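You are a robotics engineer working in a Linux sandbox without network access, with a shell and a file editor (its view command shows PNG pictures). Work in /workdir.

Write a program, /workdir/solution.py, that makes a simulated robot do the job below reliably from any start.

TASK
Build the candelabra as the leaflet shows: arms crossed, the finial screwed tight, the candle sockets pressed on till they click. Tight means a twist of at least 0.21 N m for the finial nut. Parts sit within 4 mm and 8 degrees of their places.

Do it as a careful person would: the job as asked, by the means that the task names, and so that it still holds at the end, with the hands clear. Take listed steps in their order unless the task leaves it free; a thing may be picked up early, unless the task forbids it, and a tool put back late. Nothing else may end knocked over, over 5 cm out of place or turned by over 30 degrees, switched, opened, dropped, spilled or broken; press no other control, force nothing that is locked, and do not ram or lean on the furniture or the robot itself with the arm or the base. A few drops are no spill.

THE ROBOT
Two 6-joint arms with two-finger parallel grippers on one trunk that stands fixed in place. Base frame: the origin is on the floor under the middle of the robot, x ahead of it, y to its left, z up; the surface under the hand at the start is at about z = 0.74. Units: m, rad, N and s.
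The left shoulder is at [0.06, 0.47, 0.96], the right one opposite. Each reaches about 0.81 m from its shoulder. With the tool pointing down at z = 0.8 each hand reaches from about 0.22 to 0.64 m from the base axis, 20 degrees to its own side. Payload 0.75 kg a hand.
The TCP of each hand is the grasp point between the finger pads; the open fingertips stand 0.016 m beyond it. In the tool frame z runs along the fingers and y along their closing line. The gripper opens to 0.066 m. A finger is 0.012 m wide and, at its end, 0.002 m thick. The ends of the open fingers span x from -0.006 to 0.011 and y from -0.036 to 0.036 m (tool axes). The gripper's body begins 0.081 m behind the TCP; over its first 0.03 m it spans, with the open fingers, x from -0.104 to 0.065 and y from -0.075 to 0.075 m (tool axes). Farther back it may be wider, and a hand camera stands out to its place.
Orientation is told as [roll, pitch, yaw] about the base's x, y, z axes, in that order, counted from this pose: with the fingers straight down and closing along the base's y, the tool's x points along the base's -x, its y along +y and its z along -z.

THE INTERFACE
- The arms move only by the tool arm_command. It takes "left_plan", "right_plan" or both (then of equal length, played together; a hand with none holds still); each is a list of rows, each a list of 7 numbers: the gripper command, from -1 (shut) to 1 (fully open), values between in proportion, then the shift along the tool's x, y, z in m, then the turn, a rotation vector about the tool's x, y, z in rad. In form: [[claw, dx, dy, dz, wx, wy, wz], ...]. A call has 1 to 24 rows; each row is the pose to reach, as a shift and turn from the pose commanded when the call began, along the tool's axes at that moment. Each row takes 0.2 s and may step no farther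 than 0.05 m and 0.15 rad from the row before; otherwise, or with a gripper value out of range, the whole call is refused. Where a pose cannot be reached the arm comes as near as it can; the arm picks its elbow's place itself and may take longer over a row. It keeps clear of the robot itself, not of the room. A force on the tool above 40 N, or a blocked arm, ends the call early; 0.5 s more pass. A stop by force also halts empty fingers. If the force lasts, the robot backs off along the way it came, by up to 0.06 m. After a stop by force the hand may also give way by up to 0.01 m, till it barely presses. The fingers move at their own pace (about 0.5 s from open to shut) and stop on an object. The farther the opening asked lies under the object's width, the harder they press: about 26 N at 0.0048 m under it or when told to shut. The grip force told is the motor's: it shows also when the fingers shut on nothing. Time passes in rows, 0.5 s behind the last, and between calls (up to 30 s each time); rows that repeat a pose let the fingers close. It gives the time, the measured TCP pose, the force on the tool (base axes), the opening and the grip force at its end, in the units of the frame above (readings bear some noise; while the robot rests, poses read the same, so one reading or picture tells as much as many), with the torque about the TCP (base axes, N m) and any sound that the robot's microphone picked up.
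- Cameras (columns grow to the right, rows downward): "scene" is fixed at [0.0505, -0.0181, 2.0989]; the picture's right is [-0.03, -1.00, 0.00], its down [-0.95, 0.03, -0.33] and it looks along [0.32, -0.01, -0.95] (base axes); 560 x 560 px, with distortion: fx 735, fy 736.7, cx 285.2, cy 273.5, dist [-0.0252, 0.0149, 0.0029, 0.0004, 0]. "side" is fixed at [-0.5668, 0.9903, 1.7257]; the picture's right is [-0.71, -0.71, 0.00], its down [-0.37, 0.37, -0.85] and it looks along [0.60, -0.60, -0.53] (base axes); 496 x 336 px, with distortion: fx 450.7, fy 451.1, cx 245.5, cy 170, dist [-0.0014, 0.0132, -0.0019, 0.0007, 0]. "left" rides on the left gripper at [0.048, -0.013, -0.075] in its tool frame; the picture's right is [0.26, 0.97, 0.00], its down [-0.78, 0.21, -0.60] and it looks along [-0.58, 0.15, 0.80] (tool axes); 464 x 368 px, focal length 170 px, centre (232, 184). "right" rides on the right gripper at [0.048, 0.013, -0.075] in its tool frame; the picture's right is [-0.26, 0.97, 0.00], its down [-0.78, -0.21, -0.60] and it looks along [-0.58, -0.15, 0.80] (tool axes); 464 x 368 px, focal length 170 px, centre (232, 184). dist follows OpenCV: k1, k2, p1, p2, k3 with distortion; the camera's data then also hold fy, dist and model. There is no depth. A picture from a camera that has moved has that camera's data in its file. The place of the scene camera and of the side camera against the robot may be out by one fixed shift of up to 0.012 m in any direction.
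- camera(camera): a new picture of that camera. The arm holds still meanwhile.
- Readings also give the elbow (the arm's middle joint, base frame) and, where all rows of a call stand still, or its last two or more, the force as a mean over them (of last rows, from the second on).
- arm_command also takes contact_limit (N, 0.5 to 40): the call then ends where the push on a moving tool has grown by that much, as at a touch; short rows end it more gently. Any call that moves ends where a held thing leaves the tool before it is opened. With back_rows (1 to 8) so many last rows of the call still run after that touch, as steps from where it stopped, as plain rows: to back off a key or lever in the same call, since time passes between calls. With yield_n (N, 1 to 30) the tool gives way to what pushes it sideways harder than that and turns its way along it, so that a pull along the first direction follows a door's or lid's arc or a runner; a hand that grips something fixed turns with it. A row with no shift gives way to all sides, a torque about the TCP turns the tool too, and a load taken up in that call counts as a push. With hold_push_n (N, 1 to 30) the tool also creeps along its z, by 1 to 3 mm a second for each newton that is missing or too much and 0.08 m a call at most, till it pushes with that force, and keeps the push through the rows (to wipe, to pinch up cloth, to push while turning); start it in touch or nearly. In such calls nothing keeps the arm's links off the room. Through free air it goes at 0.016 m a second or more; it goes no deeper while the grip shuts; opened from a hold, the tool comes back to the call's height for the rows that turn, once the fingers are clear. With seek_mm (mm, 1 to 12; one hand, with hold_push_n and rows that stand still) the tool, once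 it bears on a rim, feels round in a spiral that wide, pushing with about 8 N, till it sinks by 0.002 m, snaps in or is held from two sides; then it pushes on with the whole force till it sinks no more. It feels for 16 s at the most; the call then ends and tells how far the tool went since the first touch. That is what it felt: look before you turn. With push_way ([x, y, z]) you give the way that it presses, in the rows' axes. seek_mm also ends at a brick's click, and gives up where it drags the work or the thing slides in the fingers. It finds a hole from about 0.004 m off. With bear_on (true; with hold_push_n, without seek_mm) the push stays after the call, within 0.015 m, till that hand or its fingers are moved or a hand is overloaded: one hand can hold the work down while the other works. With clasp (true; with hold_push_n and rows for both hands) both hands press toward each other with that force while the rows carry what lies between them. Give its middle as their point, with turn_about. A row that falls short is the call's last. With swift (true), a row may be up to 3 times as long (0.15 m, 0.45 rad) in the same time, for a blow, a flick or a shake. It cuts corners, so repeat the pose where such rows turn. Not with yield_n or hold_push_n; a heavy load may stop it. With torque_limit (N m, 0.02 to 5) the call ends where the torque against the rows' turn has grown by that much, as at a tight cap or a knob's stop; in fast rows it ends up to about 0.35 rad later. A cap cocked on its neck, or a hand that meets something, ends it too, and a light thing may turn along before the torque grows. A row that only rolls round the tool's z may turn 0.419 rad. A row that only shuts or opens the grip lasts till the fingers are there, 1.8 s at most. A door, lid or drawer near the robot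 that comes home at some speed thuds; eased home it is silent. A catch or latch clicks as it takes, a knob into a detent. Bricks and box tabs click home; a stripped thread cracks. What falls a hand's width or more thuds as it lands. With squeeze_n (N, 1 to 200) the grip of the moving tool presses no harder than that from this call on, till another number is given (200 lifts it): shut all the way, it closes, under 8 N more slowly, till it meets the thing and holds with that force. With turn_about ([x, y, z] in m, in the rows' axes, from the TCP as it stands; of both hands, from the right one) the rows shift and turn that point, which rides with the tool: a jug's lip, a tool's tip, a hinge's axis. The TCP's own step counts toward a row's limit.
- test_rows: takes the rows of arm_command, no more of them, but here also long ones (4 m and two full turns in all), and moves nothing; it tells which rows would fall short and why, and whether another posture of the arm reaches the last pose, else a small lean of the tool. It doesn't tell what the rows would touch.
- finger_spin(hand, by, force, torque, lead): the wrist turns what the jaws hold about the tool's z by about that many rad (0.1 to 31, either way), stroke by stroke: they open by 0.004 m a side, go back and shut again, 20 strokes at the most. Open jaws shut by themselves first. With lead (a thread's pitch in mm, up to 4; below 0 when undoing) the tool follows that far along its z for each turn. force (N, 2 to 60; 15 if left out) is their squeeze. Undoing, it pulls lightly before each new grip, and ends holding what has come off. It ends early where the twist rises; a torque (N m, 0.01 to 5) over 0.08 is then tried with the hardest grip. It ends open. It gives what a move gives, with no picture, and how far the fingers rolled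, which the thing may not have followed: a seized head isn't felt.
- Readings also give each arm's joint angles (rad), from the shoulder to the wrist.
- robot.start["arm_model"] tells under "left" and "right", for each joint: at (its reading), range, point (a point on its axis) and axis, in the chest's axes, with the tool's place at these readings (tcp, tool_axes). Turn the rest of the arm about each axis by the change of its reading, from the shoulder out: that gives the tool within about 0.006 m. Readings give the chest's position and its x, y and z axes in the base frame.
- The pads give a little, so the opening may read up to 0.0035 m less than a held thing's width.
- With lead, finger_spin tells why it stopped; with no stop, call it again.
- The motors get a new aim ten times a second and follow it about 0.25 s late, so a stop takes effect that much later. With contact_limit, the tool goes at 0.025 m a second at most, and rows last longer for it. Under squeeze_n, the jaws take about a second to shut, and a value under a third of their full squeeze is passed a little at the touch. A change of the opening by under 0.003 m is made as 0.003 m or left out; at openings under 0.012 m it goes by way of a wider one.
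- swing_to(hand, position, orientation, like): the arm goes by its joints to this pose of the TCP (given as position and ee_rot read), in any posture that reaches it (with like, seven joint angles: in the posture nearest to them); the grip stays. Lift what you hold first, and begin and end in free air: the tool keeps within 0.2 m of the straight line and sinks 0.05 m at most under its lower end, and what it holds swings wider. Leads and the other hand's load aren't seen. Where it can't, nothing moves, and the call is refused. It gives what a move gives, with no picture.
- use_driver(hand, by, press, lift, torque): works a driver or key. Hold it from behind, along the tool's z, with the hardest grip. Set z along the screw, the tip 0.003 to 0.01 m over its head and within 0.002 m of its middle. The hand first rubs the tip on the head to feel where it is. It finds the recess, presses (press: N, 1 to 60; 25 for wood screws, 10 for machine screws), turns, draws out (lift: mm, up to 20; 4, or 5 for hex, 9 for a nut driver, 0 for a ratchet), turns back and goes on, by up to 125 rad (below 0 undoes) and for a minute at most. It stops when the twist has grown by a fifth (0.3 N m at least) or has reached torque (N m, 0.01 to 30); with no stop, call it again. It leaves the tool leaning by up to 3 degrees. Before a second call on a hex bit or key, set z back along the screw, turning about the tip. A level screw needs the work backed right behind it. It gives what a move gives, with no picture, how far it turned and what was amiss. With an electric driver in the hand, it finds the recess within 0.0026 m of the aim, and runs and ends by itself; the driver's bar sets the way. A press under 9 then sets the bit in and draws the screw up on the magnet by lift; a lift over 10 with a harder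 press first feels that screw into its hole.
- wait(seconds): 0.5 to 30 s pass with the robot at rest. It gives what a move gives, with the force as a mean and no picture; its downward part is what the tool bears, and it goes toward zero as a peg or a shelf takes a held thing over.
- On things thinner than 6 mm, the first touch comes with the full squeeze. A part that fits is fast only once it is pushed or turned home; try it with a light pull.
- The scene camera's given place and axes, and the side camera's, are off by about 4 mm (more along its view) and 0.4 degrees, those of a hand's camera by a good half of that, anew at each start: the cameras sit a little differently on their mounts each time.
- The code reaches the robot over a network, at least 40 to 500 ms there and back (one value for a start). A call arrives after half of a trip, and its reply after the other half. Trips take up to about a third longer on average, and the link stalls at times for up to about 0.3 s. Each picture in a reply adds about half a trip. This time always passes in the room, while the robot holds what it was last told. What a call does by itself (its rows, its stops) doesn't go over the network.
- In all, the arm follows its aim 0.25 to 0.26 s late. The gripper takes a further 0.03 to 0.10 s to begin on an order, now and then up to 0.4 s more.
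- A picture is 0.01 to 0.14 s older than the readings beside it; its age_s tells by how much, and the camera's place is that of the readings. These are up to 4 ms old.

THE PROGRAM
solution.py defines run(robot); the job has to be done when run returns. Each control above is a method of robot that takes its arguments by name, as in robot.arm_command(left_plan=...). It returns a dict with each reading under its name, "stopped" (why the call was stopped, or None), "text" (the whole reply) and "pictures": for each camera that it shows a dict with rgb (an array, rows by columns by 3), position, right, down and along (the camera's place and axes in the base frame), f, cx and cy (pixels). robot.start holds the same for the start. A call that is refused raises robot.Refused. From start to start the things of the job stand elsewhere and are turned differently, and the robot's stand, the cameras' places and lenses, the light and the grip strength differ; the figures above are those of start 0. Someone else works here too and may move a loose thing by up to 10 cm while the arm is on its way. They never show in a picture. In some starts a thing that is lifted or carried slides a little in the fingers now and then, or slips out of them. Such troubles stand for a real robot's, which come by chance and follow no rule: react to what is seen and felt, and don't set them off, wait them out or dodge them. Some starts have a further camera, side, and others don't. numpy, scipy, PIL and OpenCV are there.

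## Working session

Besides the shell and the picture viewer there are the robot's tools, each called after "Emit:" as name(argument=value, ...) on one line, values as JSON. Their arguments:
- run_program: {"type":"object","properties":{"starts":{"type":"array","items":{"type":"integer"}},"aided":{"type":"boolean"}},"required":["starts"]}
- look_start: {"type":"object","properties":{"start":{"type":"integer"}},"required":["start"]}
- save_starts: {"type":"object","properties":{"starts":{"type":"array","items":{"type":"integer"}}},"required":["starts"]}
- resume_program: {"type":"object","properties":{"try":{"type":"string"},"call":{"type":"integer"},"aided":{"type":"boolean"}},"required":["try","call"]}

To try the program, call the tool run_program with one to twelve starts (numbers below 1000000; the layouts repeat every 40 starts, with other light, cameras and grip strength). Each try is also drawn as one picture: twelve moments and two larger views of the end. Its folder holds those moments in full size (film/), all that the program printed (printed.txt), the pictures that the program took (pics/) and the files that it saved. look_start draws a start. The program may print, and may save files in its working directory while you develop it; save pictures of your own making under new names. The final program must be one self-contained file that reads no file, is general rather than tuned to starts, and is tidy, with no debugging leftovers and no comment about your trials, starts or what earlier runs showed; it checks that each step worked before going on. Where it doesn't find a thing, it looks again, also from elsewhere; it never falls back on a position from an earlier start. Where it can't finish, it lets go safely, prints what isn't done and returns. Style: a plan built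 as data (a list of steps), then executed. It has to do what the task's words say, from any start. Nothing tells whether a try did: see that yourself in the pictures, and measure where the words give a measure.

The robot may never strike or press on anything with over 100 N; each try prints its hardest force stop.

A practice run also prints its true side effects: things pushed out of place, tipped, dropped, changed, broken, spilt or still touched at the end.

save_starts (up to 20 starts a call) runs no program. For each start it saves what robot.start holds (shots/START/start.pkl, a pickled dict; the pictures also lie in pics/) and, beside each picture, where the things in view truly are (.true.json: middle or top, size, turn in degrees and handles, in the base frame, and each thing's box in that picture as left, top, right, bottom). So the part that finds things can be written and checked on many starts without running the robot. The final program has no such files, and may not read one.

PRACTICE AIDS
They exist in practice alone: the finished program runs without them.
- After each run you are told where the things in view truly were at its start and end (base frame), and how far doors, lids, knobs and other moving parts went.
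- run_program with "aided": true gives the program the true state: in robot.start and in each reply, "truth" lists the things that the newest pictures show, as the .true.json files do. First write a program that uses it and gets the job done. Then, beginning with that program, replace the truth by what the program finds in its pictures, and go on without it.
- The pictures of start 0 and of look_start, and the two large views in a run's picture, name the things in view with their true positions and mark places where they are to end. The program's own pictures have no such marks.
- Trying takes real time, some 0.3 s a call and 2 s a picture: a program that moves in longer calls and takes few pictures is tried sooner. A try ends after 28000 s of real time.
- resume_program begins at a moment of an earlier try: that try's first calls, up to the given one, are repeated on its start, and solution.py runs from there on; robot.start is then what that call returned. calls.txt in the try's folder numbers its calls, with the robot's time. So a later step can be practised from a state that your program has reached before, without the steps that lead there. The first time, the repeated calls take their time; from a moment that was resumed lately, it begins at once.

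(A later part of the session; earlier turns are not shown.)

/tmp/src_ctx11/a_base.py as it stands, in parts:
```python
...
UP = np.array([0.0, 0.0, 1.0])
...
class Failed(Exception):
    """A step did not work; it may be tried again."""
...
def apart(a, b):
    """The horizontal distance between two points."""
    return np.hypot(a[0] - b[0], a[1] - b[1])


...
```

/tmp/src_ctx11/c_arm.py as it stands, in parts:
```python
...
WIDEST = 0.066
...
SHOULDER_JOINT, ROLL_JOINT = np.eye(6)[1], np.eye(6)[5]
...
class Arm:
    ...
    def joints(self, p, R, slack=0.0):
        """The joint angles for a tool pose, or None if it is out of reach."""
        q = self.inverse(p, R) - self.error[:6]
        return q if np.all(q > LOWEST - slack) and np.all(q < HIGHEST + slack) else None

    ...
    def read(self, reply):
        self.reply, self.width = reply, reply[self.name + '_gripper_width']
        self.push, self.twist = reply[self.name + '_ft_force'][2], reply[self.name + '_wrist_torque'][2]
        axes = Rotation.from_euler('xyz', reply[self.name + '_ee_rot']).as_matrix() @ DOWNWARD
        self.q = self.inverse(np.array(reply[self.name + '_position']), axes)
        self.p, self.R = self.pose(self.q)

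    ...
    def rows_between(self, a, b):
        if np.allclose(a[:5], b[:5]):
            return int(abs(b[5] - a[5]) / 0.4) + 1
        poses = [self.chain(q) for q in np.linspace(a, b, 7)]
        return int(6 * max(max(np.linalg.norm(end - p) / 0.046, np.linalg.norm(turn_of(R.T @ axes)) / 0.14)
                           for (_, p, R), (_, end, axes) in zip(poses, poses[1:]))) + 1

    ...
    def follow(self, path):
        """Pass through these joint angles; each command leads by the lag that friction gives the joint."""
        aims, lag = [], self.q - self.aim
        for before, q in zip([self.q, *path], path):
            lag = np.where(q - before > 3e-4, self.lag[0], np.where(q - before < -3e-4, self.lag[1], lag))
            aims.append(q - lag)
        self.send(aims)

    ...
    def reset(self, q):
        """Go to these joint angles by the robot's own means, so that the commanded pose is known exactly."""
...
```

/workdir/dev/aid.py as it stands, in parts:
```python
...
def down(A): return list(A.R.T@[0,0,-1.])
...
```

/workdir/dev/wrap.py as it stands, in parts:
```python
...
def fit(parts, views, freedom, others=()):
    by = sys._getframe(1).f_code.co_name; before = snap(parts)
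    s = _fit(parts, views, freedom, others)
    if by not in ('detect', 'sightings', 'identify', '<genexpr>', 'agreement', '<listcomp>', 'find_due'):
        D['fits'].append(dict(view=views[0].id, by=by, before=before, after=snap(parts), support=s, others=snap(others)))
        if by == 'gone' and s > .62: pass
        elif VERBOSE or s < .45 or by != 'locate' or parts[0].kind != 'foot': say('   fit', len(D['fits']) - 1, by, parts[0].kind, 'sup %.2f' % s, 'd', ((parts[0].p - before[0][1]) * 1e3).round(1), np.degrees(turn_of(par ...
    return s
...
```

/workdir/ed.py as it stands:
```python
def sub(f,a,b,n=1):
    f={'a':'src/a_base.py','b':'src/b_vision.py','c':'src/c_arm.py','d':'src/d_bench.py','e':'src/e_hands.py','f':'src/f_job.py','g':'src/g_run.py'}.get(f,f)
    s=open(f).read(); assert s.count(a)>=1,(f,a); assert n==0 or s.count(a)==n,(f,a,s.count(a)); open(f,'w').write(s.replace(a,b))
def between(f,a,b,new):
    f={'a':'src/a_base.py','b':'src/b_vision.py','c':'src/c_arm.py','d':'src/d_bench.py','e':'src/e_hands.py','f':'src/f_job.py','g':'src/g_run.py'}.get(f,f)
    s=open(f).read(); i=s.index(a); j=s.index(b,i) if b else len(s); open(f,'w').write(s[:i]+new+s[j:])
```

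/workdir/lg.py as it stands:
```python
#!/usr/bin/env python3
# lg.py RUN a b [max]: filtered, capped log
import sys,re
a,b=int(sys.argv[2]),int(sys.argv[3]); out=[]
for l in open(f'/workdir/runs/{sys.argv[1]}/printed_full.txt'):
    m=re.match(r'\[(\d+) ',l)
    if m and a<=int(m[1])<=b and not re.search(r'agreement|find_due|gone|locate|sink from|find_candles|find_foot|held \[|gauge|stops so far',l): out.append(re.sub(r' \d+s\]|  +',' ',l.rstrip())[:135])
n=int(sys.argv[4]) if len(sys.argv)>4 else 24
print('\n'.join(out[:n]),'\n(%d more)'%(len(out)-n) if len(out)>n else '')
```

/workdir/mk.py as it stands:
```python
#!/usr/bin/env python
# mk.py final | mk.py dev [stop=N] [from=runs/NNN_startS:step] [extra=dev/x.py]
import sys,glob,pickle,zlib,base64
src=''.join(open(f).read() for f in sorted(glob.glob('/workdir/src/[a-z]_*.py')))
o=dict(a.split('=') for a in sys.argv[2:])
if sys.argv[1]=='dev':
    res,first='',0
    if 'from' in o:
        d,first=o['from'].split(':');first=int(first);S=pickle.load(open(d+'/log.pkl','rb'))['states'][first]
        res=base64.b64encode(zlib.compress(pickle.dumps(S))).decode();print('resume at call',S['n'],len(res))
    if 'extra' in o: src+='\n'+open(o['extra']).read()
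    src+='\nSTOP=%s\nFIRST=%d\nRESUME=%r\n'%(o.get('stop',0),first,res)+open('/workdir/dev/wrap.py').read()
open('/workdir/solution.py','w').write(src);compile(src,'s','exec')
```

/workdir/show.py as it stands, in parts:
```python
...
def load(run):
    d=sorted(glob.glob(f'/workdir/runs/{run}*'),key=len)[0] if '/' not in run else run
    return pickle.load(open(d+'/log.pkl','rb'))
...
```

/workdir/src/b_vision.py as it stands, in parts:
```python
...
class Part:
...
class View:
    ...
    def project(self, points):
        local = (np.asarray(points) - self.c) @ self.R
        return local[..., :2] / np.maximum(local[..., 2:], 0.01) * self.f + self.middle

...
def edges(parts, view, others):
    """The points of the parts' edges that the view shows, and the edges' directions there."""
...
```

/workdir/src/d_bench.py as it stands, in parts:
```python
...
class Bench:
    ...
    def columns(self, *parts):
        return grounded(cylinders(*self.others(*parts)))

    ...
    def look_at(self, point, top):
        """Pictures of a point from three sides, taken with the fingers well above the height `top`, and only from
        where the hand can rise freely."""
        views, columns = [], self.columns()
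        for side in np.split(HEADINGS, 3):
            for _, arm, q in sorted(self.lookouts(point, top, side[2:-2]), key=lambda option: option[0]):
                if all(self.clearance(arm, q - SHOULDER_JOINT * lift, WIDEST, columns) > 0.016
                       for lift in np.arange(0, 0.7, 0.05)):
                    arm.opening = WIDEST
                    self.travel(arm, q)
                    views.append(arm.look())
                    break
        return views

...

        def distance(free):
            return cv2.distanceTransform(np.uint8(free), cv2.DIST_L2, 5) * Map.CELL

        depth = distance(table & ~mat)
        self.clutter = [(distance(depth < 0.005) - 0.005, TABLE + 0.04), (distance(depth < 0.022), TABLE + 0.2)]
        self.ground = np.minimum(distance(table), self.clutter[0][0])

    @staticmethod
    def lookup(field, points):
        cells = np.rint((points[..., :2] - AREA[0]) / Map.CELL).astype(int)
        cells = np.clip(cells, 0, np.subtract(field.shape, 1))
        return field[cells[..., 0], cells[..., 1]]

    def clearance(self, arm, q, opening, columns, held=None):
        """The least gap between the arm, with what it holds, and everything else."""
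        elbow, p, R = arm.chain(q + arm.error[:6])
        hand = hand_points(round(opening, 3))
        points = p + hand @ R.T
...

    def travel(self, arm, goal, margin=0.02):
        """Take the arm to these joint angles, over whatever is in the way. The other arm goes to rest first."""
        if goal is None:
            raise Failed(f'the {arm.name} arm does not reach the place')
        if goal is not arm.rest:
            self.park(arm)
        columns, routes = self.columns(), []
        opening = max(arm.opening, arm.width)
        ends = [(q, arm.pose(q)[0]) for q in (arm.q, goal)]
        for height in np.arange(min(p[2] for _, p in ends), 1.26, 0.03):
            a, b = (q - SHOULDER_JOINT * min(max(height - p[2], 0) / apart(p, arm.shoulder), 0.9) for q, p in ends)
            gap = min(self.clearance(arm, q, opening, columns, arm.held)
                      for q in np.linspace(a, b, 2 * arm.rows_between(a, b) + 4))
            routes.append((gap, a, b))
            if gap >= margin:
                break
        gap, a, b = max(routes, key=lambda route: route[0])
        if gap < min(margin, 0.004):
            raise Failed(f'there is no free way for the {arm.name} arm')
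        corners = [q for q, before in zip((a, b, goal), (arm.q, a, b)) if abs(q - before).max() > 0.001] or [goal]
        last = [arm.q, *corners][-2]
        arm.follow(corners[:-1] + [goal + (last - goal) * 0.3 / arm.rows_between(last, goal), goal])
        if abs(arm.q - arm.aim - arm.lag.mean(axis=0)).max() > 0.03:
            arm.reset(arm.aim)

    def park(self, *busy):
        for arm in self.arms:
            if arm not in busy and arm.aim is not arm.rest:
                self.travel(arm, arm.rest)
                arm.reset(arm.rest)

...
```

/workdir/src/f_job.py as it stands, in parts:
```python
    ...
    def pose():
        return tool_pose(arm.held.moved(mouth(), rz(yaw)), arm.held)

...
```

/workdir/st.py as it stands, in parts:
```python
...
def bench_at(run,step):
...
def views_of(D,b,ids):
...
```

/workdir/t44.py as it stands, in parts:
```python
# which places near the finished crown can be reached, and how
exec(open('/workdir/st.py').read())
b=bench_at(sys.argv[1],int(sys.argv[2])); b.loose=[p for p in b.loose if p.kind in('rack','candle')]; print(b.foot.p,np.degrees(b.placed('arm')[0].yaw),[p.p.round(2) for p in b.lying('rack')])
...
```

```bash
cd /workdir; for r in 208 202 207 201; do echo == $r; grep -E "PUT|  draw|  pull" runs/067_start$r/printed_full.txt | cut -c1-80 | awk '!s[$3$4$5$6$7]++' | head -14; grep "scan" runs/067_start$r/printed_full.txt | tail -1 | cut -c1-400; done; echo; ./lg.py 067_start208 985 1012 16; echo; ./lg.py 067_start201 40 530 50 | grep -v "fit.*confirm" | cut -c1-125 | head -40
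```

```text
== 208
[338 996s]   PUT socket [ 0.2708 -0.0709  0.74  ]
[361 1032s]   PUT ring [0.2277 0.1072 0.74  ]
[379 1062s]   PUT socket [0.4093 0.0032 0.74  ]
[403 1102s]   PUT ring [0.3618 0.14   0.74  ]
[800 1706s]   pull ring [0.2276 0.107  0.747 ]
[800 1706s]   pulled False
[800 1706s]   draw ring [0.2276 0.107  0.747 ]
[826 1783s]   drawn True
[943 1987s]   pull socket [0.4098 0.0028 0.757 ]
[943 1987s]   draw socket [0.4098 0.0028 0.757 ]
[998 2106s]   pull socket [ 0.2718 -0.0709  0.757 ]
[1047 2362s]   scan [('foot', 307, 30, 0.53), ('rack', 442, -144, 0.73), ('cand', 450, -222, 0.0), ('cand', 445, -170, 0.0), ('cand', 439, -119, 0.0), ('cand', 433, -67, 0.0), ('sock', 272, -71, 0.0)]
== 202
[123 204s]   PUT socket [0.4231 0.0424 0.74  ]
[143 240s]   PUT socket [0.303  0.1361 0.74  ]
[158 262s]   PUT ring [ 0.3243 -0.0954  0.74  ]
[800 1317s]   pull socket [0.3016 0.1338 0.757 ]
[800 1317s]   pulled False
[800 1317s]   draw socket [0.3016 0.1338 0.757 ]
[820 1377s]   drawn True
[856 1437s]   pull socket [0.4218 0.0421 0.757 ]
[856 1437s]   draw socket [0.4218 0.0421 0.757 ]
[856 1437s]   drawn False
[868 1477s]   scan [('foot', 313, 21, 0.67), ('rack', 478, -173, 0.9), ('cand', 457, -248, 0.0), ('cand', 471, -198, 0.0), ('cand', 485, -148, 0.0), ('cand', 499, -97, 0.0), ('sock', 422, 42, 0.0)]
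== 207
[152 298s]   PUT socket [0.4367 0.0244 0.74  ]
[171 335s]   PUT ring [0.3355 0.1384 0.74  ]
[192 377s]   PUT ring [ 0.3205 -0.0892  0.74  ]
[1074 2330s]   pull socket [0.4375 0.023  0.757 ]
[1074 2330s]   pulled False
[1074 2330s]   draw socket [0.4375 0.023  0.757 ]
[1074 2330s]   drawn False
[1086 2367s]   scan [('foot', 325, 17, 0.81), ('rack', 475, -261, 0.57), ('cand', 484, -339, 0.0), ('cand', 478, -287, 0.0), ('cand', 472, -235, 0.0), ('cand', 465, -184, 0.0), ('sock', 438, 23, 0.0)]
== 201
[108 208s]   PUT ring [ 0.3984 -0.0764  0.74  ]
[126 245s]   PUT ring [0.3833 0.1369 0.74  ]
[143 278s]   PUT socket [ 0.2571 -0.077   0.74  ]
[453 1200s]   PUT socket [0.2614 0.1282 0.74  ]
[473 1227s]   PUT socket [ 0.384  -0.0641  0.74  ]
[496 1266s]   PUT ring [0.4272 0.0914 0.74  ]
[517 1305s]   PUT ring [ 0.2698 -0.0714  0.74  ]
[2516 6855s]   pull socket [0.4058 0.0729 0.7536]
[2516 6855s]   pulled False
[2516 6855s]   draw socket [0.4058 0.0729 0.7536]
[2516 6855s]   drawn False
[2724 7565s]   pull socket [0.2423 0.1314 0.7536]
[2724 7565s]   draw socket [0.2423 0.1314 0.7536]
[2724 7565s]   pull socket [0.2623 0.1302 0.757 ]
[2934 8301s]   scan [('foot', 321, 29, 0.57), ('rack', 520, -154, 0.79), ('cand', 530, -231, 0.0), ('cand', 523, -180, 0.0), ('cand', 516, -128, 0.0), ('cand', 510, -76, 0.0), ('sock', 262, 130, 0.0), ('sock', 384, -64, 0.0), ('sock', 389, 69, 0.0, 'lying'), ('sock', 319, -8, 0.0, 'lying')]

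[988  fit 326 check socket sup 0.77 d [-0. 0.1 -0. ] [0. 0. 0.]
[996  ! arm_command ['heard: snap']
[998  == step 21 put on socket 4 real 1229
[998  pull socket [ 0.2718 -0.0709 0.757 ]
[999  Could not put on socket 4: stopped in row 22 (right hand): the force on the tool passed its limit at 50 N (the readings are from 
[1007  scan [('foot', 307, 30, 0.53), ('rack', 442, -144, 0.73), ('cand', 450, -222, 0.0), ('cand', 445, -170, 0.0), ('cand', 439, -119
[1007  == step 21 put on socket 4 real 1284
[1007  pull socket [ 0.2718 -0.0709 0.757 ]
[1009  Could not put on socket 4: stopped in row 14 (right hand): the force on the tool passed its limit at 56 N (the readings are from 

[51  scan [('foot', 409, 79, 0.57), ('rack', 520, -154, 0.79), ('arm', 450, 216, 0.92), ('arm', 624, 170, 0.89), ('purp', 603
[51  == step 1 bring the foot within reach of both hands real 72
[71  == step 2 misplace real 87
[71  pick ring [ 0.4227 -0.0702] right cost 0.56 lean 0.00 -> [ 0.42 -0.14 0.74]
[90  pick ring [ 0.3736 -0.2162] right cost 0.00 lean 0.00 -> [ 0.3984 -0.0764 0.74 ]
[108  PUT ring [ 0.3984 -0.0764 0.74 ]
[108  pick ring [0.5515 0.0122] left cost 1.08 lean 0.45 -> [0.3833 0.1369 0.74 ]
[126  PUT ring [0.3833 0.1369 0.74 ]
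[126  pick socket [ 0.4097 -0.3582] right cost 0.00 lean 0.00 -> [ 0.2571 -0.077 0.74 ]
[141  ! arm_command ['heard: thud']
[143  fit 21 identify socket 1 views sup 0.62 [ 0.2518 -0.0699 0.7534] tilt 90 yaw -90
[143  PUT socket [ 0.2571 -0.077 0.74 ]
[143  pick socket [ 0.304 -0.1799] right cost 0.51 lean 0.30 -> [0.2433 0.1061 0.74 ]
[159  ! arm_command ['heard: thud']
[160  fit 26 identify socket 1 views sup 0.00 [0.2431 0.1103 0.757 ] tilt 0 yaw 0
[160  Could not misplace: the socket is not where it was.
[168  fit 47 guesses socket sup 0.36 d [ 1.2 -1.1 0. ] [0. 0. 0.]
[168  fit 48 guesses socket sup 0.59 d [-0.3 0.8 0. ] [0. 0. 0.]
[168  fit 49 guesses socket sup 0.52 d [ 0.4 -1. 0. ] [0. 0. 0.]
[168  fit 50 guesses socket sup 0.43 d [0.4 1. 0. ] [0. 0. 0.]
[168  fit 51 guesses socket sup 0.46 d [-0.2 0.6 0. ] [0. 0. 0.]
[168  fit 52 guesses socket sup 0.40 d [ 2.1 -1.7 0. ] [0. 0. 0.]
[168  fit 53 guesses socket sup 0.15 d [-0.1 0.2 0. ] [0. 0. 0.]
[168  fit 54 guesses socket sup 0.11 d [-0.5 -0.6 0. ] [0. 0. 0.]
[168  fit 55 guesses socket sup 0.03 d [-1.2 -0.6 0. ] [0. 0. 0.]
[168  fit 56 guesses socket sup 0.28 d [0.1 0.5 0. ] [0. 0. 0.]
[168  fit 57 guesses socket sup 0.26 d [ 0.6 -0.2 0. ] [0. 0. 0.]
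[168  fit 58 guesses socket sup 0.24 d [0.3 0.3 0. ] [ 0. -0. -0.7]
[168  fit 59 guesses socket sup 0.11 d [-0.9 -0.1 0. ] [ 0. -0. 1.3]
[168  fit 60 guesses socket sup 0.28 d [ 0.3 -0.7 0. ] [-0. -0. 2.4]
[168  fit 61 guesses socket sup 0.16 d [-0. -0.1 0. ] [0. 0. 0.5]
[168  fit 62 guesses socket sup 0.16 d [-1.8 -0.2 0. ] [-0. -0. 2.6]
[168  fit 63 guesses socket sup 0.20 d [0.1 2.1 0. ] [ 0. -0. -3.5]
[168  fit 64 guesses socket sup 0.27 d [-1.1 0.9 0. ] [ 0. 0. -2.6]
[168  fit 65 guesses socket sup 0.24 d [-0.9 -0.5 0. ] [ 0. -0. -2.7]
[168  fit 66 guesses socket sup 0.18 d [-1.7 -0.8 0. ] [-0. 0. 1.6]
[168  fit 67 guesses socket sup 0.10 d [0.2 0.6 0. ] [ 0. -0. 4.3]
[168  fit 68 guesses socket sup 0.31 d [ 1.7 -0.3 0. ] [-0. -0. -0.8]
[168  fit 69 guesses socket sup 0.22 d [-0.5 -0.1 0. ] [-0. -0. -1.1]
[175  fit 70 identify socket 3 views sup 0.00 [ 0.5481 -0.2474 0.7536] tilt 80 yaw -34 
```

```bash
cd /workdir; sed -i "s/'<listcomp>', 'find_due')/'<listcomp>', 'find_due', 'guesses')/" dev/wrap.py; sed -i 's/agreement|find_due/guesses|agreement|find_due/' lg.py; awk -F'[][ ]' '$2>=126 && $2<=160' runs/067_start201/printed_full.txt | cut -c1-130; python - <<'EOF'
exec(open('/workdir/st.py').read())
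D=load('067_start201')
for c in D['calls']:
    if 133<=c['n']<=143 or 152<=c['n']<=160: print(c['n'],c['by'],np.round(c['F']),c['w'],c['gf'])
b=bench_at('067_start201',1)
ids=[i for i,v in enumerate(D['views']) if 132<=v['n']<=170]
ims=[cv2.putText(D['views'][i]['rgb'].copy(),'%d %s'%(D['views'][i]['n'],D['views'][i]['by']),(5,20),0,.6,(255,0,0),2) for i in ids]
ims=[cv2.resize(im[200:450,150:460] if im.shape[0]==560 else im,(464,368)) for im in ims][:8]; ims+=[0*ims[0]]*(8-len(ims))
cv2.imwrite('v/m.png',np.vstack([np.hstack(ims[:4]),np.hstack(ims[4:])])[...,::-1])
EOF
```

```text
[126 245s]    fit 15 confirm ring sup 0.99 d [ 0.  -0.1  0. ] [0. 0. 0.]
[126 245s]   PUT ring [0.3833 0.1369 0.74  ]
[126 245s]   pick socket [ 0.4097 -0.3582] right cost 0.00 lean 0.00 -> [ 0.2571 -0.077   0.74  ]
[131 260s]    fit 16 confirm socket sup 0.90 d [1.2 0.  0. ] [0. 0. 0.]
[136 267s]    fit 17 gauge socket sup 0.34 d [-3.2 -2.9 -1.1] [-0.3  0.3 -0. ]
[136 267s]    fit 18 gauge socket sup 0.51 d [-8.1 -9.9 -5.3] [-11.8   9.8  -0.1]
[136 267s]   held [12.9 -0.2 37.6] w 0.0262 gf 32.1
[138 272s]    fit 19 gauge socket sup 0.75 d [-0.2 -0.3 -0.3] [ 0.  -0.1 -0. ]
[141 277s]   ! arm_command ['heard: thud']
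[143 278s]    fit 20 confirm socket sup 0.58 d [-4.7 -0.2  0. ] [0. 0. 0.]
[143 278s]    fit 21 identify socket 1 views sup 0.62 [ 0.2518 -0.0699  0.7534] tilt 90 yaw -90
[143 278s]   PUT socket [ 0.2571 -0.077   0.74  ]
[143 278s]   pick socket [ 0.304  -0.1799] right cost 0.51 lean 0.30 -> [0.2433 0.1061 0.74  ]
[145 281s]    fit 22 confirm socket sup 1.00 d [1.5 0.9 0. ] [0. 0. 0.]
[150 287s]    fit 23 gauge socket sup 0.96 d [ 0.  -0.5  1.1] [-0.   1.5  0. ]
[150 287s]   held [ 7.   0.5 30. ] w 0.0262 gf 32.1
[152 292s]    fit 24 gauge socket sup 0.91 d [ 0.1 -0.3  0.1] [-0. -0. -0.]
[159 301s]   ! arm_command ['heard: thud']
[160 301s]    fit 25 confirm socket sup 0.29 d [-0.3  1.7  0. ] [0. 0. 0.]
[160 301s]    fit 26 identify socket 1 views sup 0.00 [0.2431 0.1103 0.757 ] tilt 0 yaw 0
[160 301s] Could not misplace: the socket is not where it was.
133 follow [0. 0. 2.] 0.0429 0.1
134 grip [-0.  0.  5.] 0.0262 31.9
135 follow [-0. -1. -3.] 0.0262 32.1
137 follow [-2. -2.  0.] 0.0262 31.6
139 follow [1. 0. 2.] 0.0262 31.8
140 follow [-1. -5. 16.] 0.0262 32.0
141 grip [-1. -1.  0.] 0.0372 0.0
142 follow [ 0. -0. -3.] 0.0372 0.1
153 follow [ 0. -1.  1.] 0.0262 31.2
154 settle [ 0. -1. -2.] 0.0262 32.1
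155 settle [ 3.  7. -2.] 0.0262 32.0
156 settle [ 4.  6. -3.] 0.0262 32.3
157 follow [-4. -8.  5.] 0.0262 31.8
158 grip [-0. -1.  0.] 0.0372 0.3
159 follow [ 0.  1. -1.] 0.0372 0.0
```

View /workdir/v/m.png

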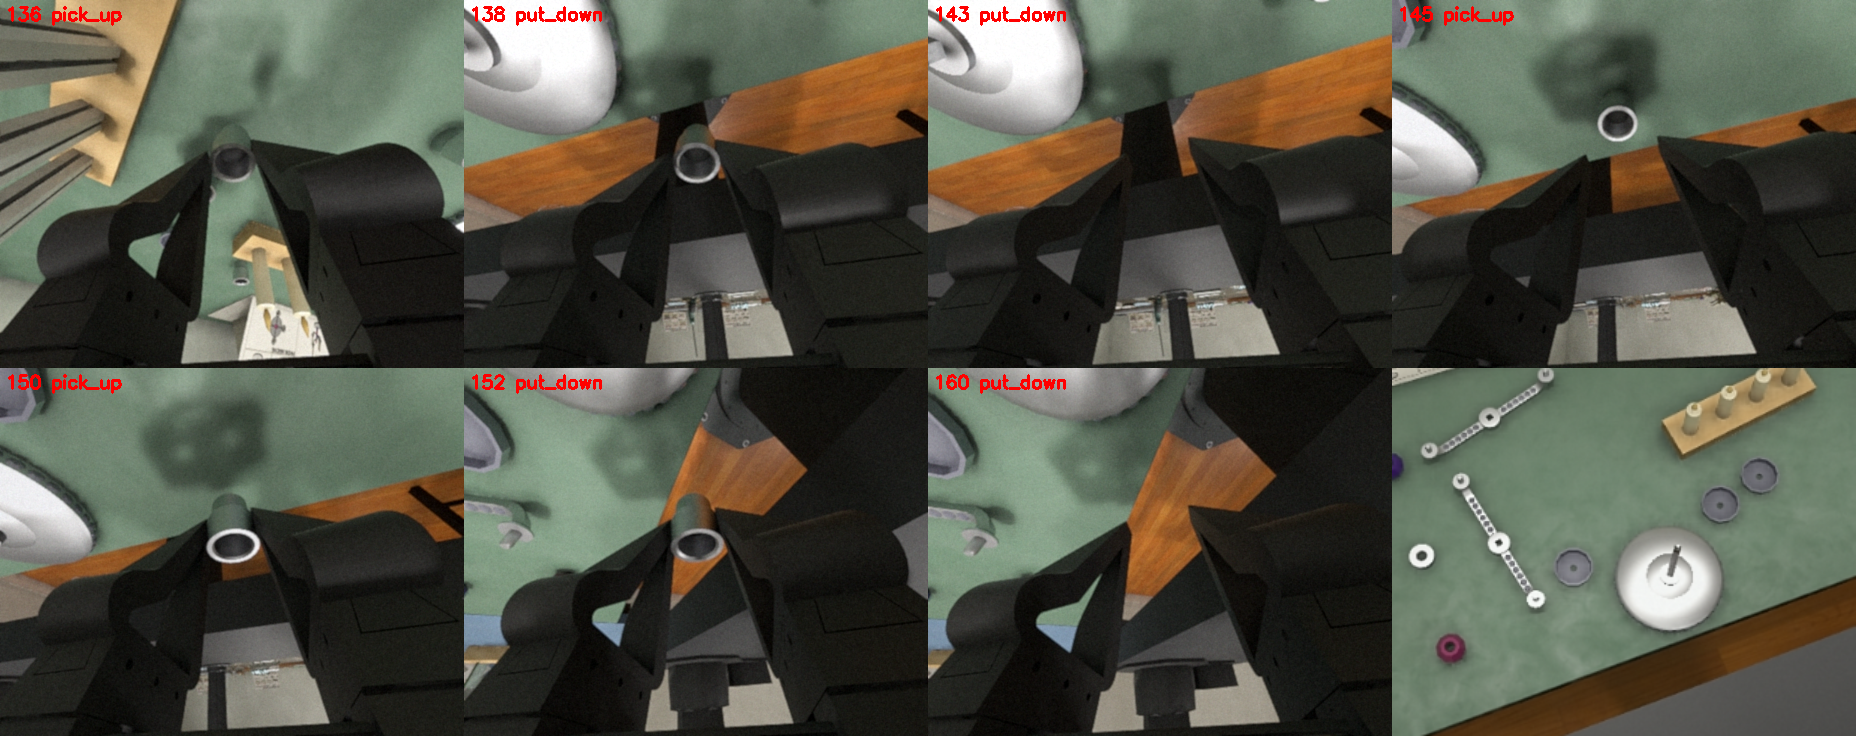

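```bash
cd /workdir; awk -F'[][ ]' '$2>=748 && $2<=800' runs/067_start207/printed_full.txt | grep -v guesses | cut -c1-150 | head -30;  awk -F'[][ ]' '$2>=855 && $2<=869' runs/067_start207/printed_full.txt | grep -v guesses | cut -c1-150 | head; cat > t45.py <<'EOF'
# t45.py RUN call... : hand views at these calls with the last fits drawn
exec(open('/workdir/st.py').read())
run=sys.argv[1]; D=load(run); b=bench_at(run,1); ims=[]
for n in map(int,sys.argv[2:]):
    i=next(i for i,v in enumerate(D['views']) if v['n']>=n); v=views_of(D,b,[i])[0]; im=cv2.resize(np.uint8(v.rgb),None,fx=2,fy=2,interpolation=cv2.INTER_CUBIC)
    for f,col in zip([f for f in D['fits'] if f['view']==i][::-1][:2][::-1],[(0,255,255),(255,255,0)]):
        for q in v.project(edges([Part(*p) for p in f['after']],v,[Part(*p) for p in f['others']])[0]): cv2.circle(im,tuple((q*2+.5).astype(int)),1,col,-1)
    ims.append(cv2.putText(cv2.resize(im,(928,736))[60:600,130:830].copy(),'%d %s'%(D['views'][i]['n'],D['views'][i]['by']),(5,20),0,.6,(255,0,0),2))
ims+=[0*ims[0]]*(len(ims)%2)
cv2.imwrite('v/m.png',np.vstack([np.hstack(ims[k:k+2]) for k in range(0,len(ims),2)])[...,::-1])
EOF
python t45.py 067_start207 762 867; cat t39.py; python t39.py 067_start207:771
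```

```text
[750 1673s]    fit 261 locate pin sup 0.87 d [-0.   0.1  0. ] [0. 0. 0.]
[750 1673s]    fit 262 check ring sup 0.92 d [-0.1 -0.2  0.3] [0. 0. 0.]
[750 1673s] == step 13 put on drip ring 3 real 1136
[750 1673s]   pick ring [ 0.3208 -0.0906] right cost 3.56 lean 0.85 -> [0.2266 0.0194 0.8787]
[752 1679s]    fit 263 confirm ring sup 0.61 d [1.2 6.2 0. ] [0. 0. 0.]
[752 1679s]    fit 264 identify ring 1 views sup 0.61 [ 0.322  -0.0844  0.747 ] tilt 0 yaw 0
[759 1688s]    fit 265 gauge ring sup 0.74 d [0.5 0.2 1.6] [ 0.7 -0.1  0. ]
[759 1688s]   held [10.  -0.5 17.9] w 0.0497 gf 28.2
[762 1700s]    fit 266 gauge ring sup 0.44 d [ 0.1  0.2 -0.3] [-0.5 -1.4 -0. ]
[762 1700s]    fit 267 gauge ring sup 0.55 d [-0.5 -0.2  4.1] [ -5.  -14.   -0.1]
[762 1700s]    fit 271 locate pin sup 0.33 d [-2.  -2.8  0. ] [0. 0. 0.]
[762 1700s] Could not put on drip ring 3: the pin is not to be seen.
[769 1715s]    fit 272 gauge ring sup 0.45 d [-0.7  0.2  0.8] [ 0.  -0.4 -0. ]
[769 1715s]    fit 273 gauge ring sup 0.38 d [-0.4 -0.1  6.4] [-0.   9.3  0. ]
[771 1718s]   ! arm_command ['stops so far: 1, the hardest at 40 N', 'stopped in row 5 (right hand): the force on the tool passed its limit at 40 N (t
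[771 1718s] Could not put on drip ring 3: stopped in row 5 (right hand): the force on the tool passed its limit at 40 N (the readings are from after t
[777 1726s]    fit 274 gauge ring sup 0.31 d [-3.4  2.2  4.2] [-0.2 -0.3 -0. ]
[777 1726s]    fit 275 gauge ring sup 0.40 d [-6.4  3.6  8.3] [4.9 8.6 0. ]
[784 1734s]    fit 276 confirm ring sup 0.45 d [ 4.3 -6.5  0. ] [0. 0. 0.]
[784 1734s]    fit 277 identify ring 1 views sup 0.78 [ 0.2716 -0.2298  0.747 ] tilt 180 yaw -30
[784 1734s] Could not put on drip ring 3: the ring is not where it was.
[792 1749s]    fit 278 find_foot foot sup 0.44 d [-3.4  1.2  0. ] [0. 0. 0.]
[792 1749s]    fit 287 gone socket sup 0.61 d [-1.   0.4  0. ] [0. 0. 0.]
[859 1931s]    sink from [0.2242 0.0247 0.8959] to [0.2242 0.0254 0.8905] want 0.8820 F [-1.7, -4.5, 11.9]
[864 1940s]    sink from [0.2223 0.0224 0.8951] to [0.2226 0.0238 0.8908] want 0.8820 F [-1.1, -4.1, 11.5]
[867 1942s]    fit 322 gauge ring sup 0.53 d [-1.9 -2.8 -0.1] [ 0.6 -0.5 -0. ]
[867 1942s]    fit 323 gauge ring sup 0.78 d [ 0.4  0.8 -2.5] [-8.2  6.8  0. ]
[867 1942s]    fit 327 locate pin sup 0.34 d [1.7 0.4 0. ] [0. 0. 0.]
[867 1942s] Could not put on drip ring 3: the pin is not to be seen.
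exec(open('/workdir/st.py').read())
for a in sys.argv[1:]:
    run,n=a.split(':'); n=int(n); D=load(run); k=max(k for k in D['states'] if D['states'][k]['n']<=n); b=bench_at(run,k)
    j=next(j for j,c in enumerate(D['calls']) if c['n']>=n); c=D['calls'][j]; prev=next(x for x in D['calls'][j-1::-1] if x['h']==c['h']); arm=b.arms[c['h']=='right']
    def desc(q):
        p,R=arm.pose(q); return '%s hd %.0f lean %.0f'%(p.round(3),np.degrees(bearing(R[:,1]))-90,np.degrees(np.arccos(-R[2,2])))
    none=np.zeros((0,5)); cl=b.clutter; g2=b.clearance(arm,c['q'],WIDEST,none); b.clutter=[(np.ones((1,1)),0)]
    print(a,c['h'],'from',desc(prev['q']),'stop',desc(c['q']),'gap built %.3f loose %.3f clutter %.3f self %.3f'%(b.clearance(arm,c['q'],WIDEST,cylinders(*b.built)),b.clearance(arm,c['q'],WIDEST,cylinders(*b.loose)),g2,b.clearance(arm,c['q'],WIDEST,none)),'foot',b.foot.p[:2].round(2)); del D
067_start207:771 right from [ 0.32  -0.215  0.778] hd -180 lean 34 stop [ 0.319 -0.214  0.77 ] hd -180 lean 34 gap built 0.030 loose 0.026 clutter 0.030 self 0.030 foot [0.32 0.02]
```

View /workdir/v/m.png

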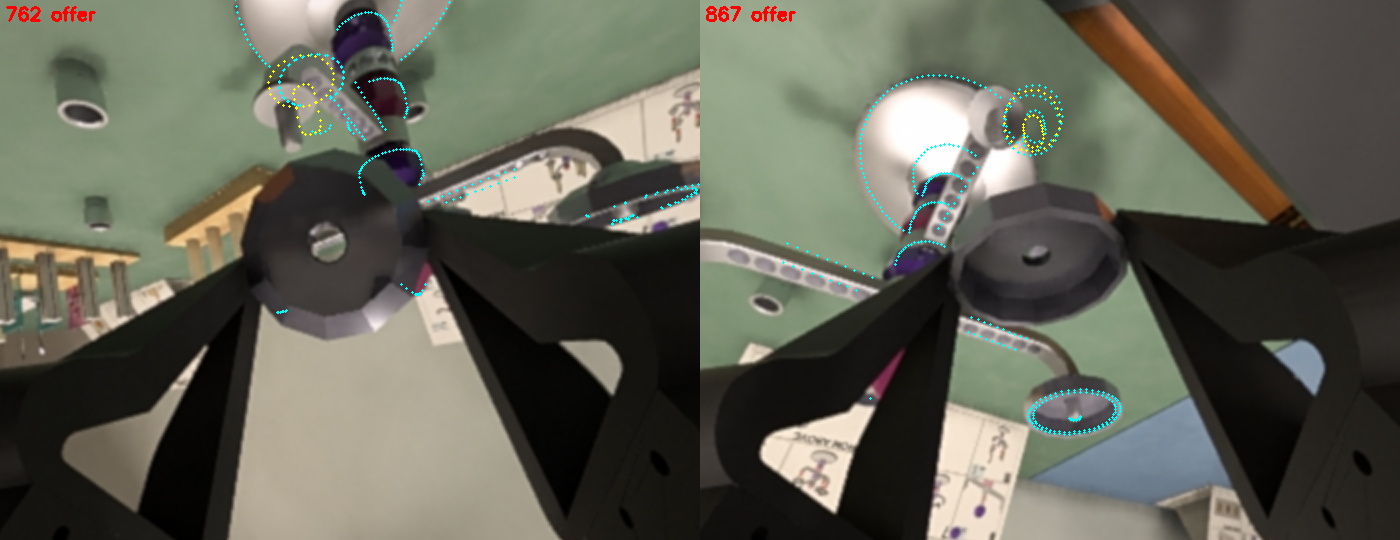

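```bash
cd /workdir; cat > /tmp/e7.py <<'EOF'
from ed import *
between('d','    def travel(self','    def park(self','''    def ascent(self, arm, q, room):
        """The joint angles from these straight up, as far as it takes until the shoulder alone can lift the hand."""
        (p, R), path, options, least = arm.pose(q), [q], [], min(room(q) - 0.002, 0.012)
        while path[-1] is not None and len(path) < 9:
            options.append((min(room(path[-1] - SHOULDER_JOINT * lift) for lift in np.arange(0.04, 0.6, 0.04)), path))
            if options[-1][0] > least:
                break
            path = path + [arm.joints(p + 0.025 * len(path) * UP, R, 0.05)]
        return max(options, key=lambda option: option[0])

    def travel(self, arm, goal, margin=0.02):
        """Take the arm to these joint angles, over whatever is in the way. The other arm goes to rest first."""
        if goal is None:
            raise Failed(f'the {arm.name} arm does not reach the place')
        if goal is not arm.rest:
            self.park(arm)
        room = functools.partial(self.clearance, arm, opening=max(arm.opening, arm.width), columns=self.columns(),
                                 held=arm.held)
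        (_, up), (landing, down) = self.ascent(arm, arm.q, room), self.ascent(arm, goal, room)
        ends, routes = [(q, arm.pose(q)[0]) for q in (up[-1], down[-1])], []
        for height in np.arange(min(p[2] for _, p in ends), 1.26, 0.03):
            a, b = (q - SHOULDER_JOINT * min(max(height - p[2], 0) / apart(p, arm.shoulder), 0.9) for q, p in ends)
            routes.append((min(map(room, np.linspace(a, b, 2 * arm.rows_between(a, b) + 4))), a, b))
            if routes[-1][0] >= margin:
                break
        gap, a, b = max(routes, key=lambda route: route[0])
        if gap < min(margin, 0.004) or landing < min(room(goal) - 0.004, 0):
            arm.balks.append(goal)
            raise Failed(f'there is no free way for the {arm.name} arm')
        way = [*up, a, b, *down[::-1]]
        corners = [q for before, q in zip(way, way[1:]) if abs(q - before).max() > 0.001] or [goal]
        last = [arm.q, *corners][-2]
        arm.follow(corners[:-1] + [goal + (last - goal) * 0.3 / arm.rows_between(last, goal), goal])
        if abs(arm.q - arm.aim - arm.lag.mean(axis=0)).max() > 0.03:
            arm.reset(arm.aim)

''')
sub('d','''    def ascent(self, arm, q, room):
        """The joint angles from these straight up, as far as it takes until the shoulder alone can lift the hand."""''','''    @staticmethod
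    def ascent(arm, q, room):
        """The way straight up from these joint angles until the shoulder alone can lift the hand, as (gap, path)."""''')
sub('d','''                if all(self.clearance(arm, q - SHOULDER_JOINT * lift, WIDEST, columns) > 0.016
                       for lift in np.arange(0, 0.7, 0.05)):
''','''                if all(self.clearance(arm, q - SHOULDER_JOINT * lift, WIDEST, columns) > 0.016
                       for lift in np.arange(0, 0.6, 0.05)):
''')
EOF
python /tmp/e7.py; ./mk.py dev; python - <<'EOF'
exec(open('/workdir/st.py').read())
import glob,collections
S=collections.defaultdict(list)
for r in sorted(glob.glob('runs/057_*')+glob.glob('runs/062_*')):
    D=load(r[5:])
    for f in D['fits']:
        k=f['before'][0][0]
        if f['by'] in('locate','gauge','confirm') and k!='foot': S[f['by'],k].append([f['support'],1e3*np.linalg.norm(f['after'][0][1]-f['before'][0][1])])
for k,v in sorted(S.items()): print(k,len(v),np.percentile(np.array(v)[:,0],[0,2,10,50]).round(2),np.percentile(np.array(v)[:,1],[50,90,98,100]).round(1))
EOF
awk -F'[][ ]' '$2>=1760 && $2<=1830' runs/067_start201/printed_full.txt | grep -v guesses | cut -c1-130 | tail -22
```

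```text
('confirm', 'arm') 48 [0.02 0.17 0.65 0.83] [0.8 1.8 7.  8.2]
('confirm', 'candle') 64 [0.79 0.81 0.84 0.9 ] [1.8 3.2 4.2 4.2]
('confirm', 'finial') 52 [0.71 0.72 0.79 0.88] [1.3 3.8 6.4 7.7]
('confirm', 'pink bead') 20 [0.71 0.72 0.75 0.86] [0.8 1.9 2.5 2.7]
('confirm', 'purple bead') 36 [0.3  0.59 0.78 0.86] [0.7 1.4 2.1 3. ]
('confirm', 'ring') 92 [0.75 0.79 0.91 0.97] [0.8 2.3 4.  4.6]
('confirm', 'socket') 88 [0.56 0.69 0.77 0.89] [1.1 2.6 4.9 5.7]
('confirm', 'spacer') 16 [0.12 0.29 0.71 0.92] [0.7 1.3 2.5 3. ]
('gauge', 'arm') 79 [0.4  0.61 0.72 0.78] [0.9 2.5 4.7 8.2]
('gauge', 'candle') 128 [0.57 0.69 0.82 0.91] [1.  2.4 2.9 6.4]
('gauge', 'finial') 74 [0.78 0.8  0.83 0.94] [0.7 1.7 2.1 2.4]
('gauge', 'pink bead') 34 [0.9  0.9  0.94 0.98] [0.8 1.6 2.4 3. ]
('gauge', 'purple bead') 63 [0.9  0.91 0.95 0.98] [0.7 1.4 1.6 1.7]
('gauge', 'ring') 156 [0.2  0.76 0.83 0.93] [0.5 1.3 2.4 7.2]
('gauge', 'socket') 200 [0.58 0.69 0.78 0.92] [0.6 1.9 3.  3.6]
('gauge', 'spacer') 37 [0.55 0.57 0.63 0.74] [0.7 1.6 2.4 3.4]
('locate', 'pin') 425 [0.57 0.69 0.76 0.87] [0.2 0.5 2.  3.5]
[1766 4569s]    sink from [ 0.3902 -0.042   0.936 ] to [ 0.3887 -0.0408  0.9299] want 0.9255 F [-4.1, -2.9, 5.2]
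[1773 4581s]    sink from [ 0.3889 -0.0409  0.9369] to [ 0.3881 -0.0401  0.9292] want 0.9255 F [-1.8, -1.0, 4.2]
[1779 4591s]    sink from [ 0.391  -0.0434  0.9371] to [ 0.3897 -0.0425  0.9309] want 0.9255 F [-1.5, -0.4, 4.8]
[1786 4604s]    sink from [ 0.3887 -0.0432  0.937 ] to [ 0.3878 -0.0416  0.9298] want 0.9255 F [-2.9, -0.8, 5.0]
[1792 4614s]    sink from [ 0.3908 -0.0413  0.9378] to [ 0.3891 -0.0396  0.9292] want 0.9255 F [-3.1, -3.0, 5.6]
[1801 4630s]    sink from [ 0.3878 -0.04    0.936 ] to [ 0.3873 -0.0398  0.9287] want 0.9255 F [-2.6, -2.5, 3.6]
[1810 4647s]    sink from [ 0.3918 -0.0448  0.9369] to [ 0.3907 -0.0418  0.9312] want 0.9255 F [-2.2, -1.3, 4.5]
[1813 4649s]    fit 623 gauge ring sup 0.63 d [-0.1  0.  -0. ] [-0.1 -0.1 -0. ]
[1813 4649s]    fit 624 gauge ring sup 0.62 d [ 5.2 -5.4 -3.7] [-9.8 -8.3 -0.1]
[1813 4649s]    fit 628 locate pin sup 0.44 d [-0.2  1.9  0. ] [0. 0. 0.]
[1818 4659s]    sink from [ 0.3896 -0.0417  0.9374] to [ 0.388  -0.0399  0.9291] want 0.9256 F [-2.5, -1.9, 4.5]
[1827 4675s]    sink from [ 0.3878 -0.0406  0.9365] to [ 0.3869 -0.0394  0.9285] want 0.9256 F [-2.7, -1.7, 4.7]
[1829 4678s] Could not put on drip ring 3: the ring sticks on the way down.
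```

```bash
cd /workdir; awk -F'[][ ]' '$2>=1640 && $2<=1760' runs/067_start201/printed_full.txt | grep -E "locate|gauge|pick|step|check" | cut -c1-130 | tail -12; python - <<'EOF'
exec(open('/workdir/st.py').read())
D=load('067_start201')
print([v['n'] for v in D['views'] if 1640<v['n']<1830 and v['by']=='offer'])
n=[v['n'] for v in D['views'] if 1640<v['n']<1830 and v['by']=='offer']
import subprocess; del D
subprocess.run(['python','t45.py','067_start201',str(n[-3]),str(n[-1])])
EOF
```

```text
[1691 4438s]    fit 604 locate pin sup 0.42 d [-0.5  0.   0. ] [0. 0. 0.]
[1713 4475s]    fit 605 gauge ring sup 0.62 d [-0.3  0.  -0.2] [0.3 0.2 0. ]
[1713 4475s]    fit 606 gauge ring sup 0.57 d [ 5.7 -6.2 -3.6] [-10.   -8.4  -0. ]
[1713 4475s]    fit 607 locate foot sup 0.44 d [0.  1.5 0. ] [0. 0. 0.]
[1713 4475s]    fit 610 locate pin sup 0.47 d [ 1.1 -1.8  0. ] [0. 0. 0.]
[1734 4512s]    fit 611 gauge ring sup 0.62 d [0.1 0.  0.3] [-0.5 -0.4 -0. ]
[1734 4512s]    fit 612 gauge ring sup 0.57 d [ 4.1 -4.6 -4.1] [-10.2  -8.6  -0. ]
[1734 4512s]    fit 614 locate foot sup 0.45 d [0. 0. 0.] [0.  0.  0.2]
[1734 4512s]    fit 616 locate pin sup 0.47 d [-0.8  0.5  0. ] [0. 0. 0.]
[1759 4555s]    fit 617 gauge ring sup 0.61 d [-0.3 -0.  -0.3] [0.3 0.2 0. ]
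[1759 4555s]    fit 618 gauge ring sup 0.58 d [ 4.8 -5.3 -4.1] [-9.5 -8.  -0. ]
[1759 4555s]    fit 622 locate pin sup 0.48 d [ 0.  -1.2  0. ] [0. 0. 0.]
[1645, 1691, 1713, 1734, 1759, 1813]
```

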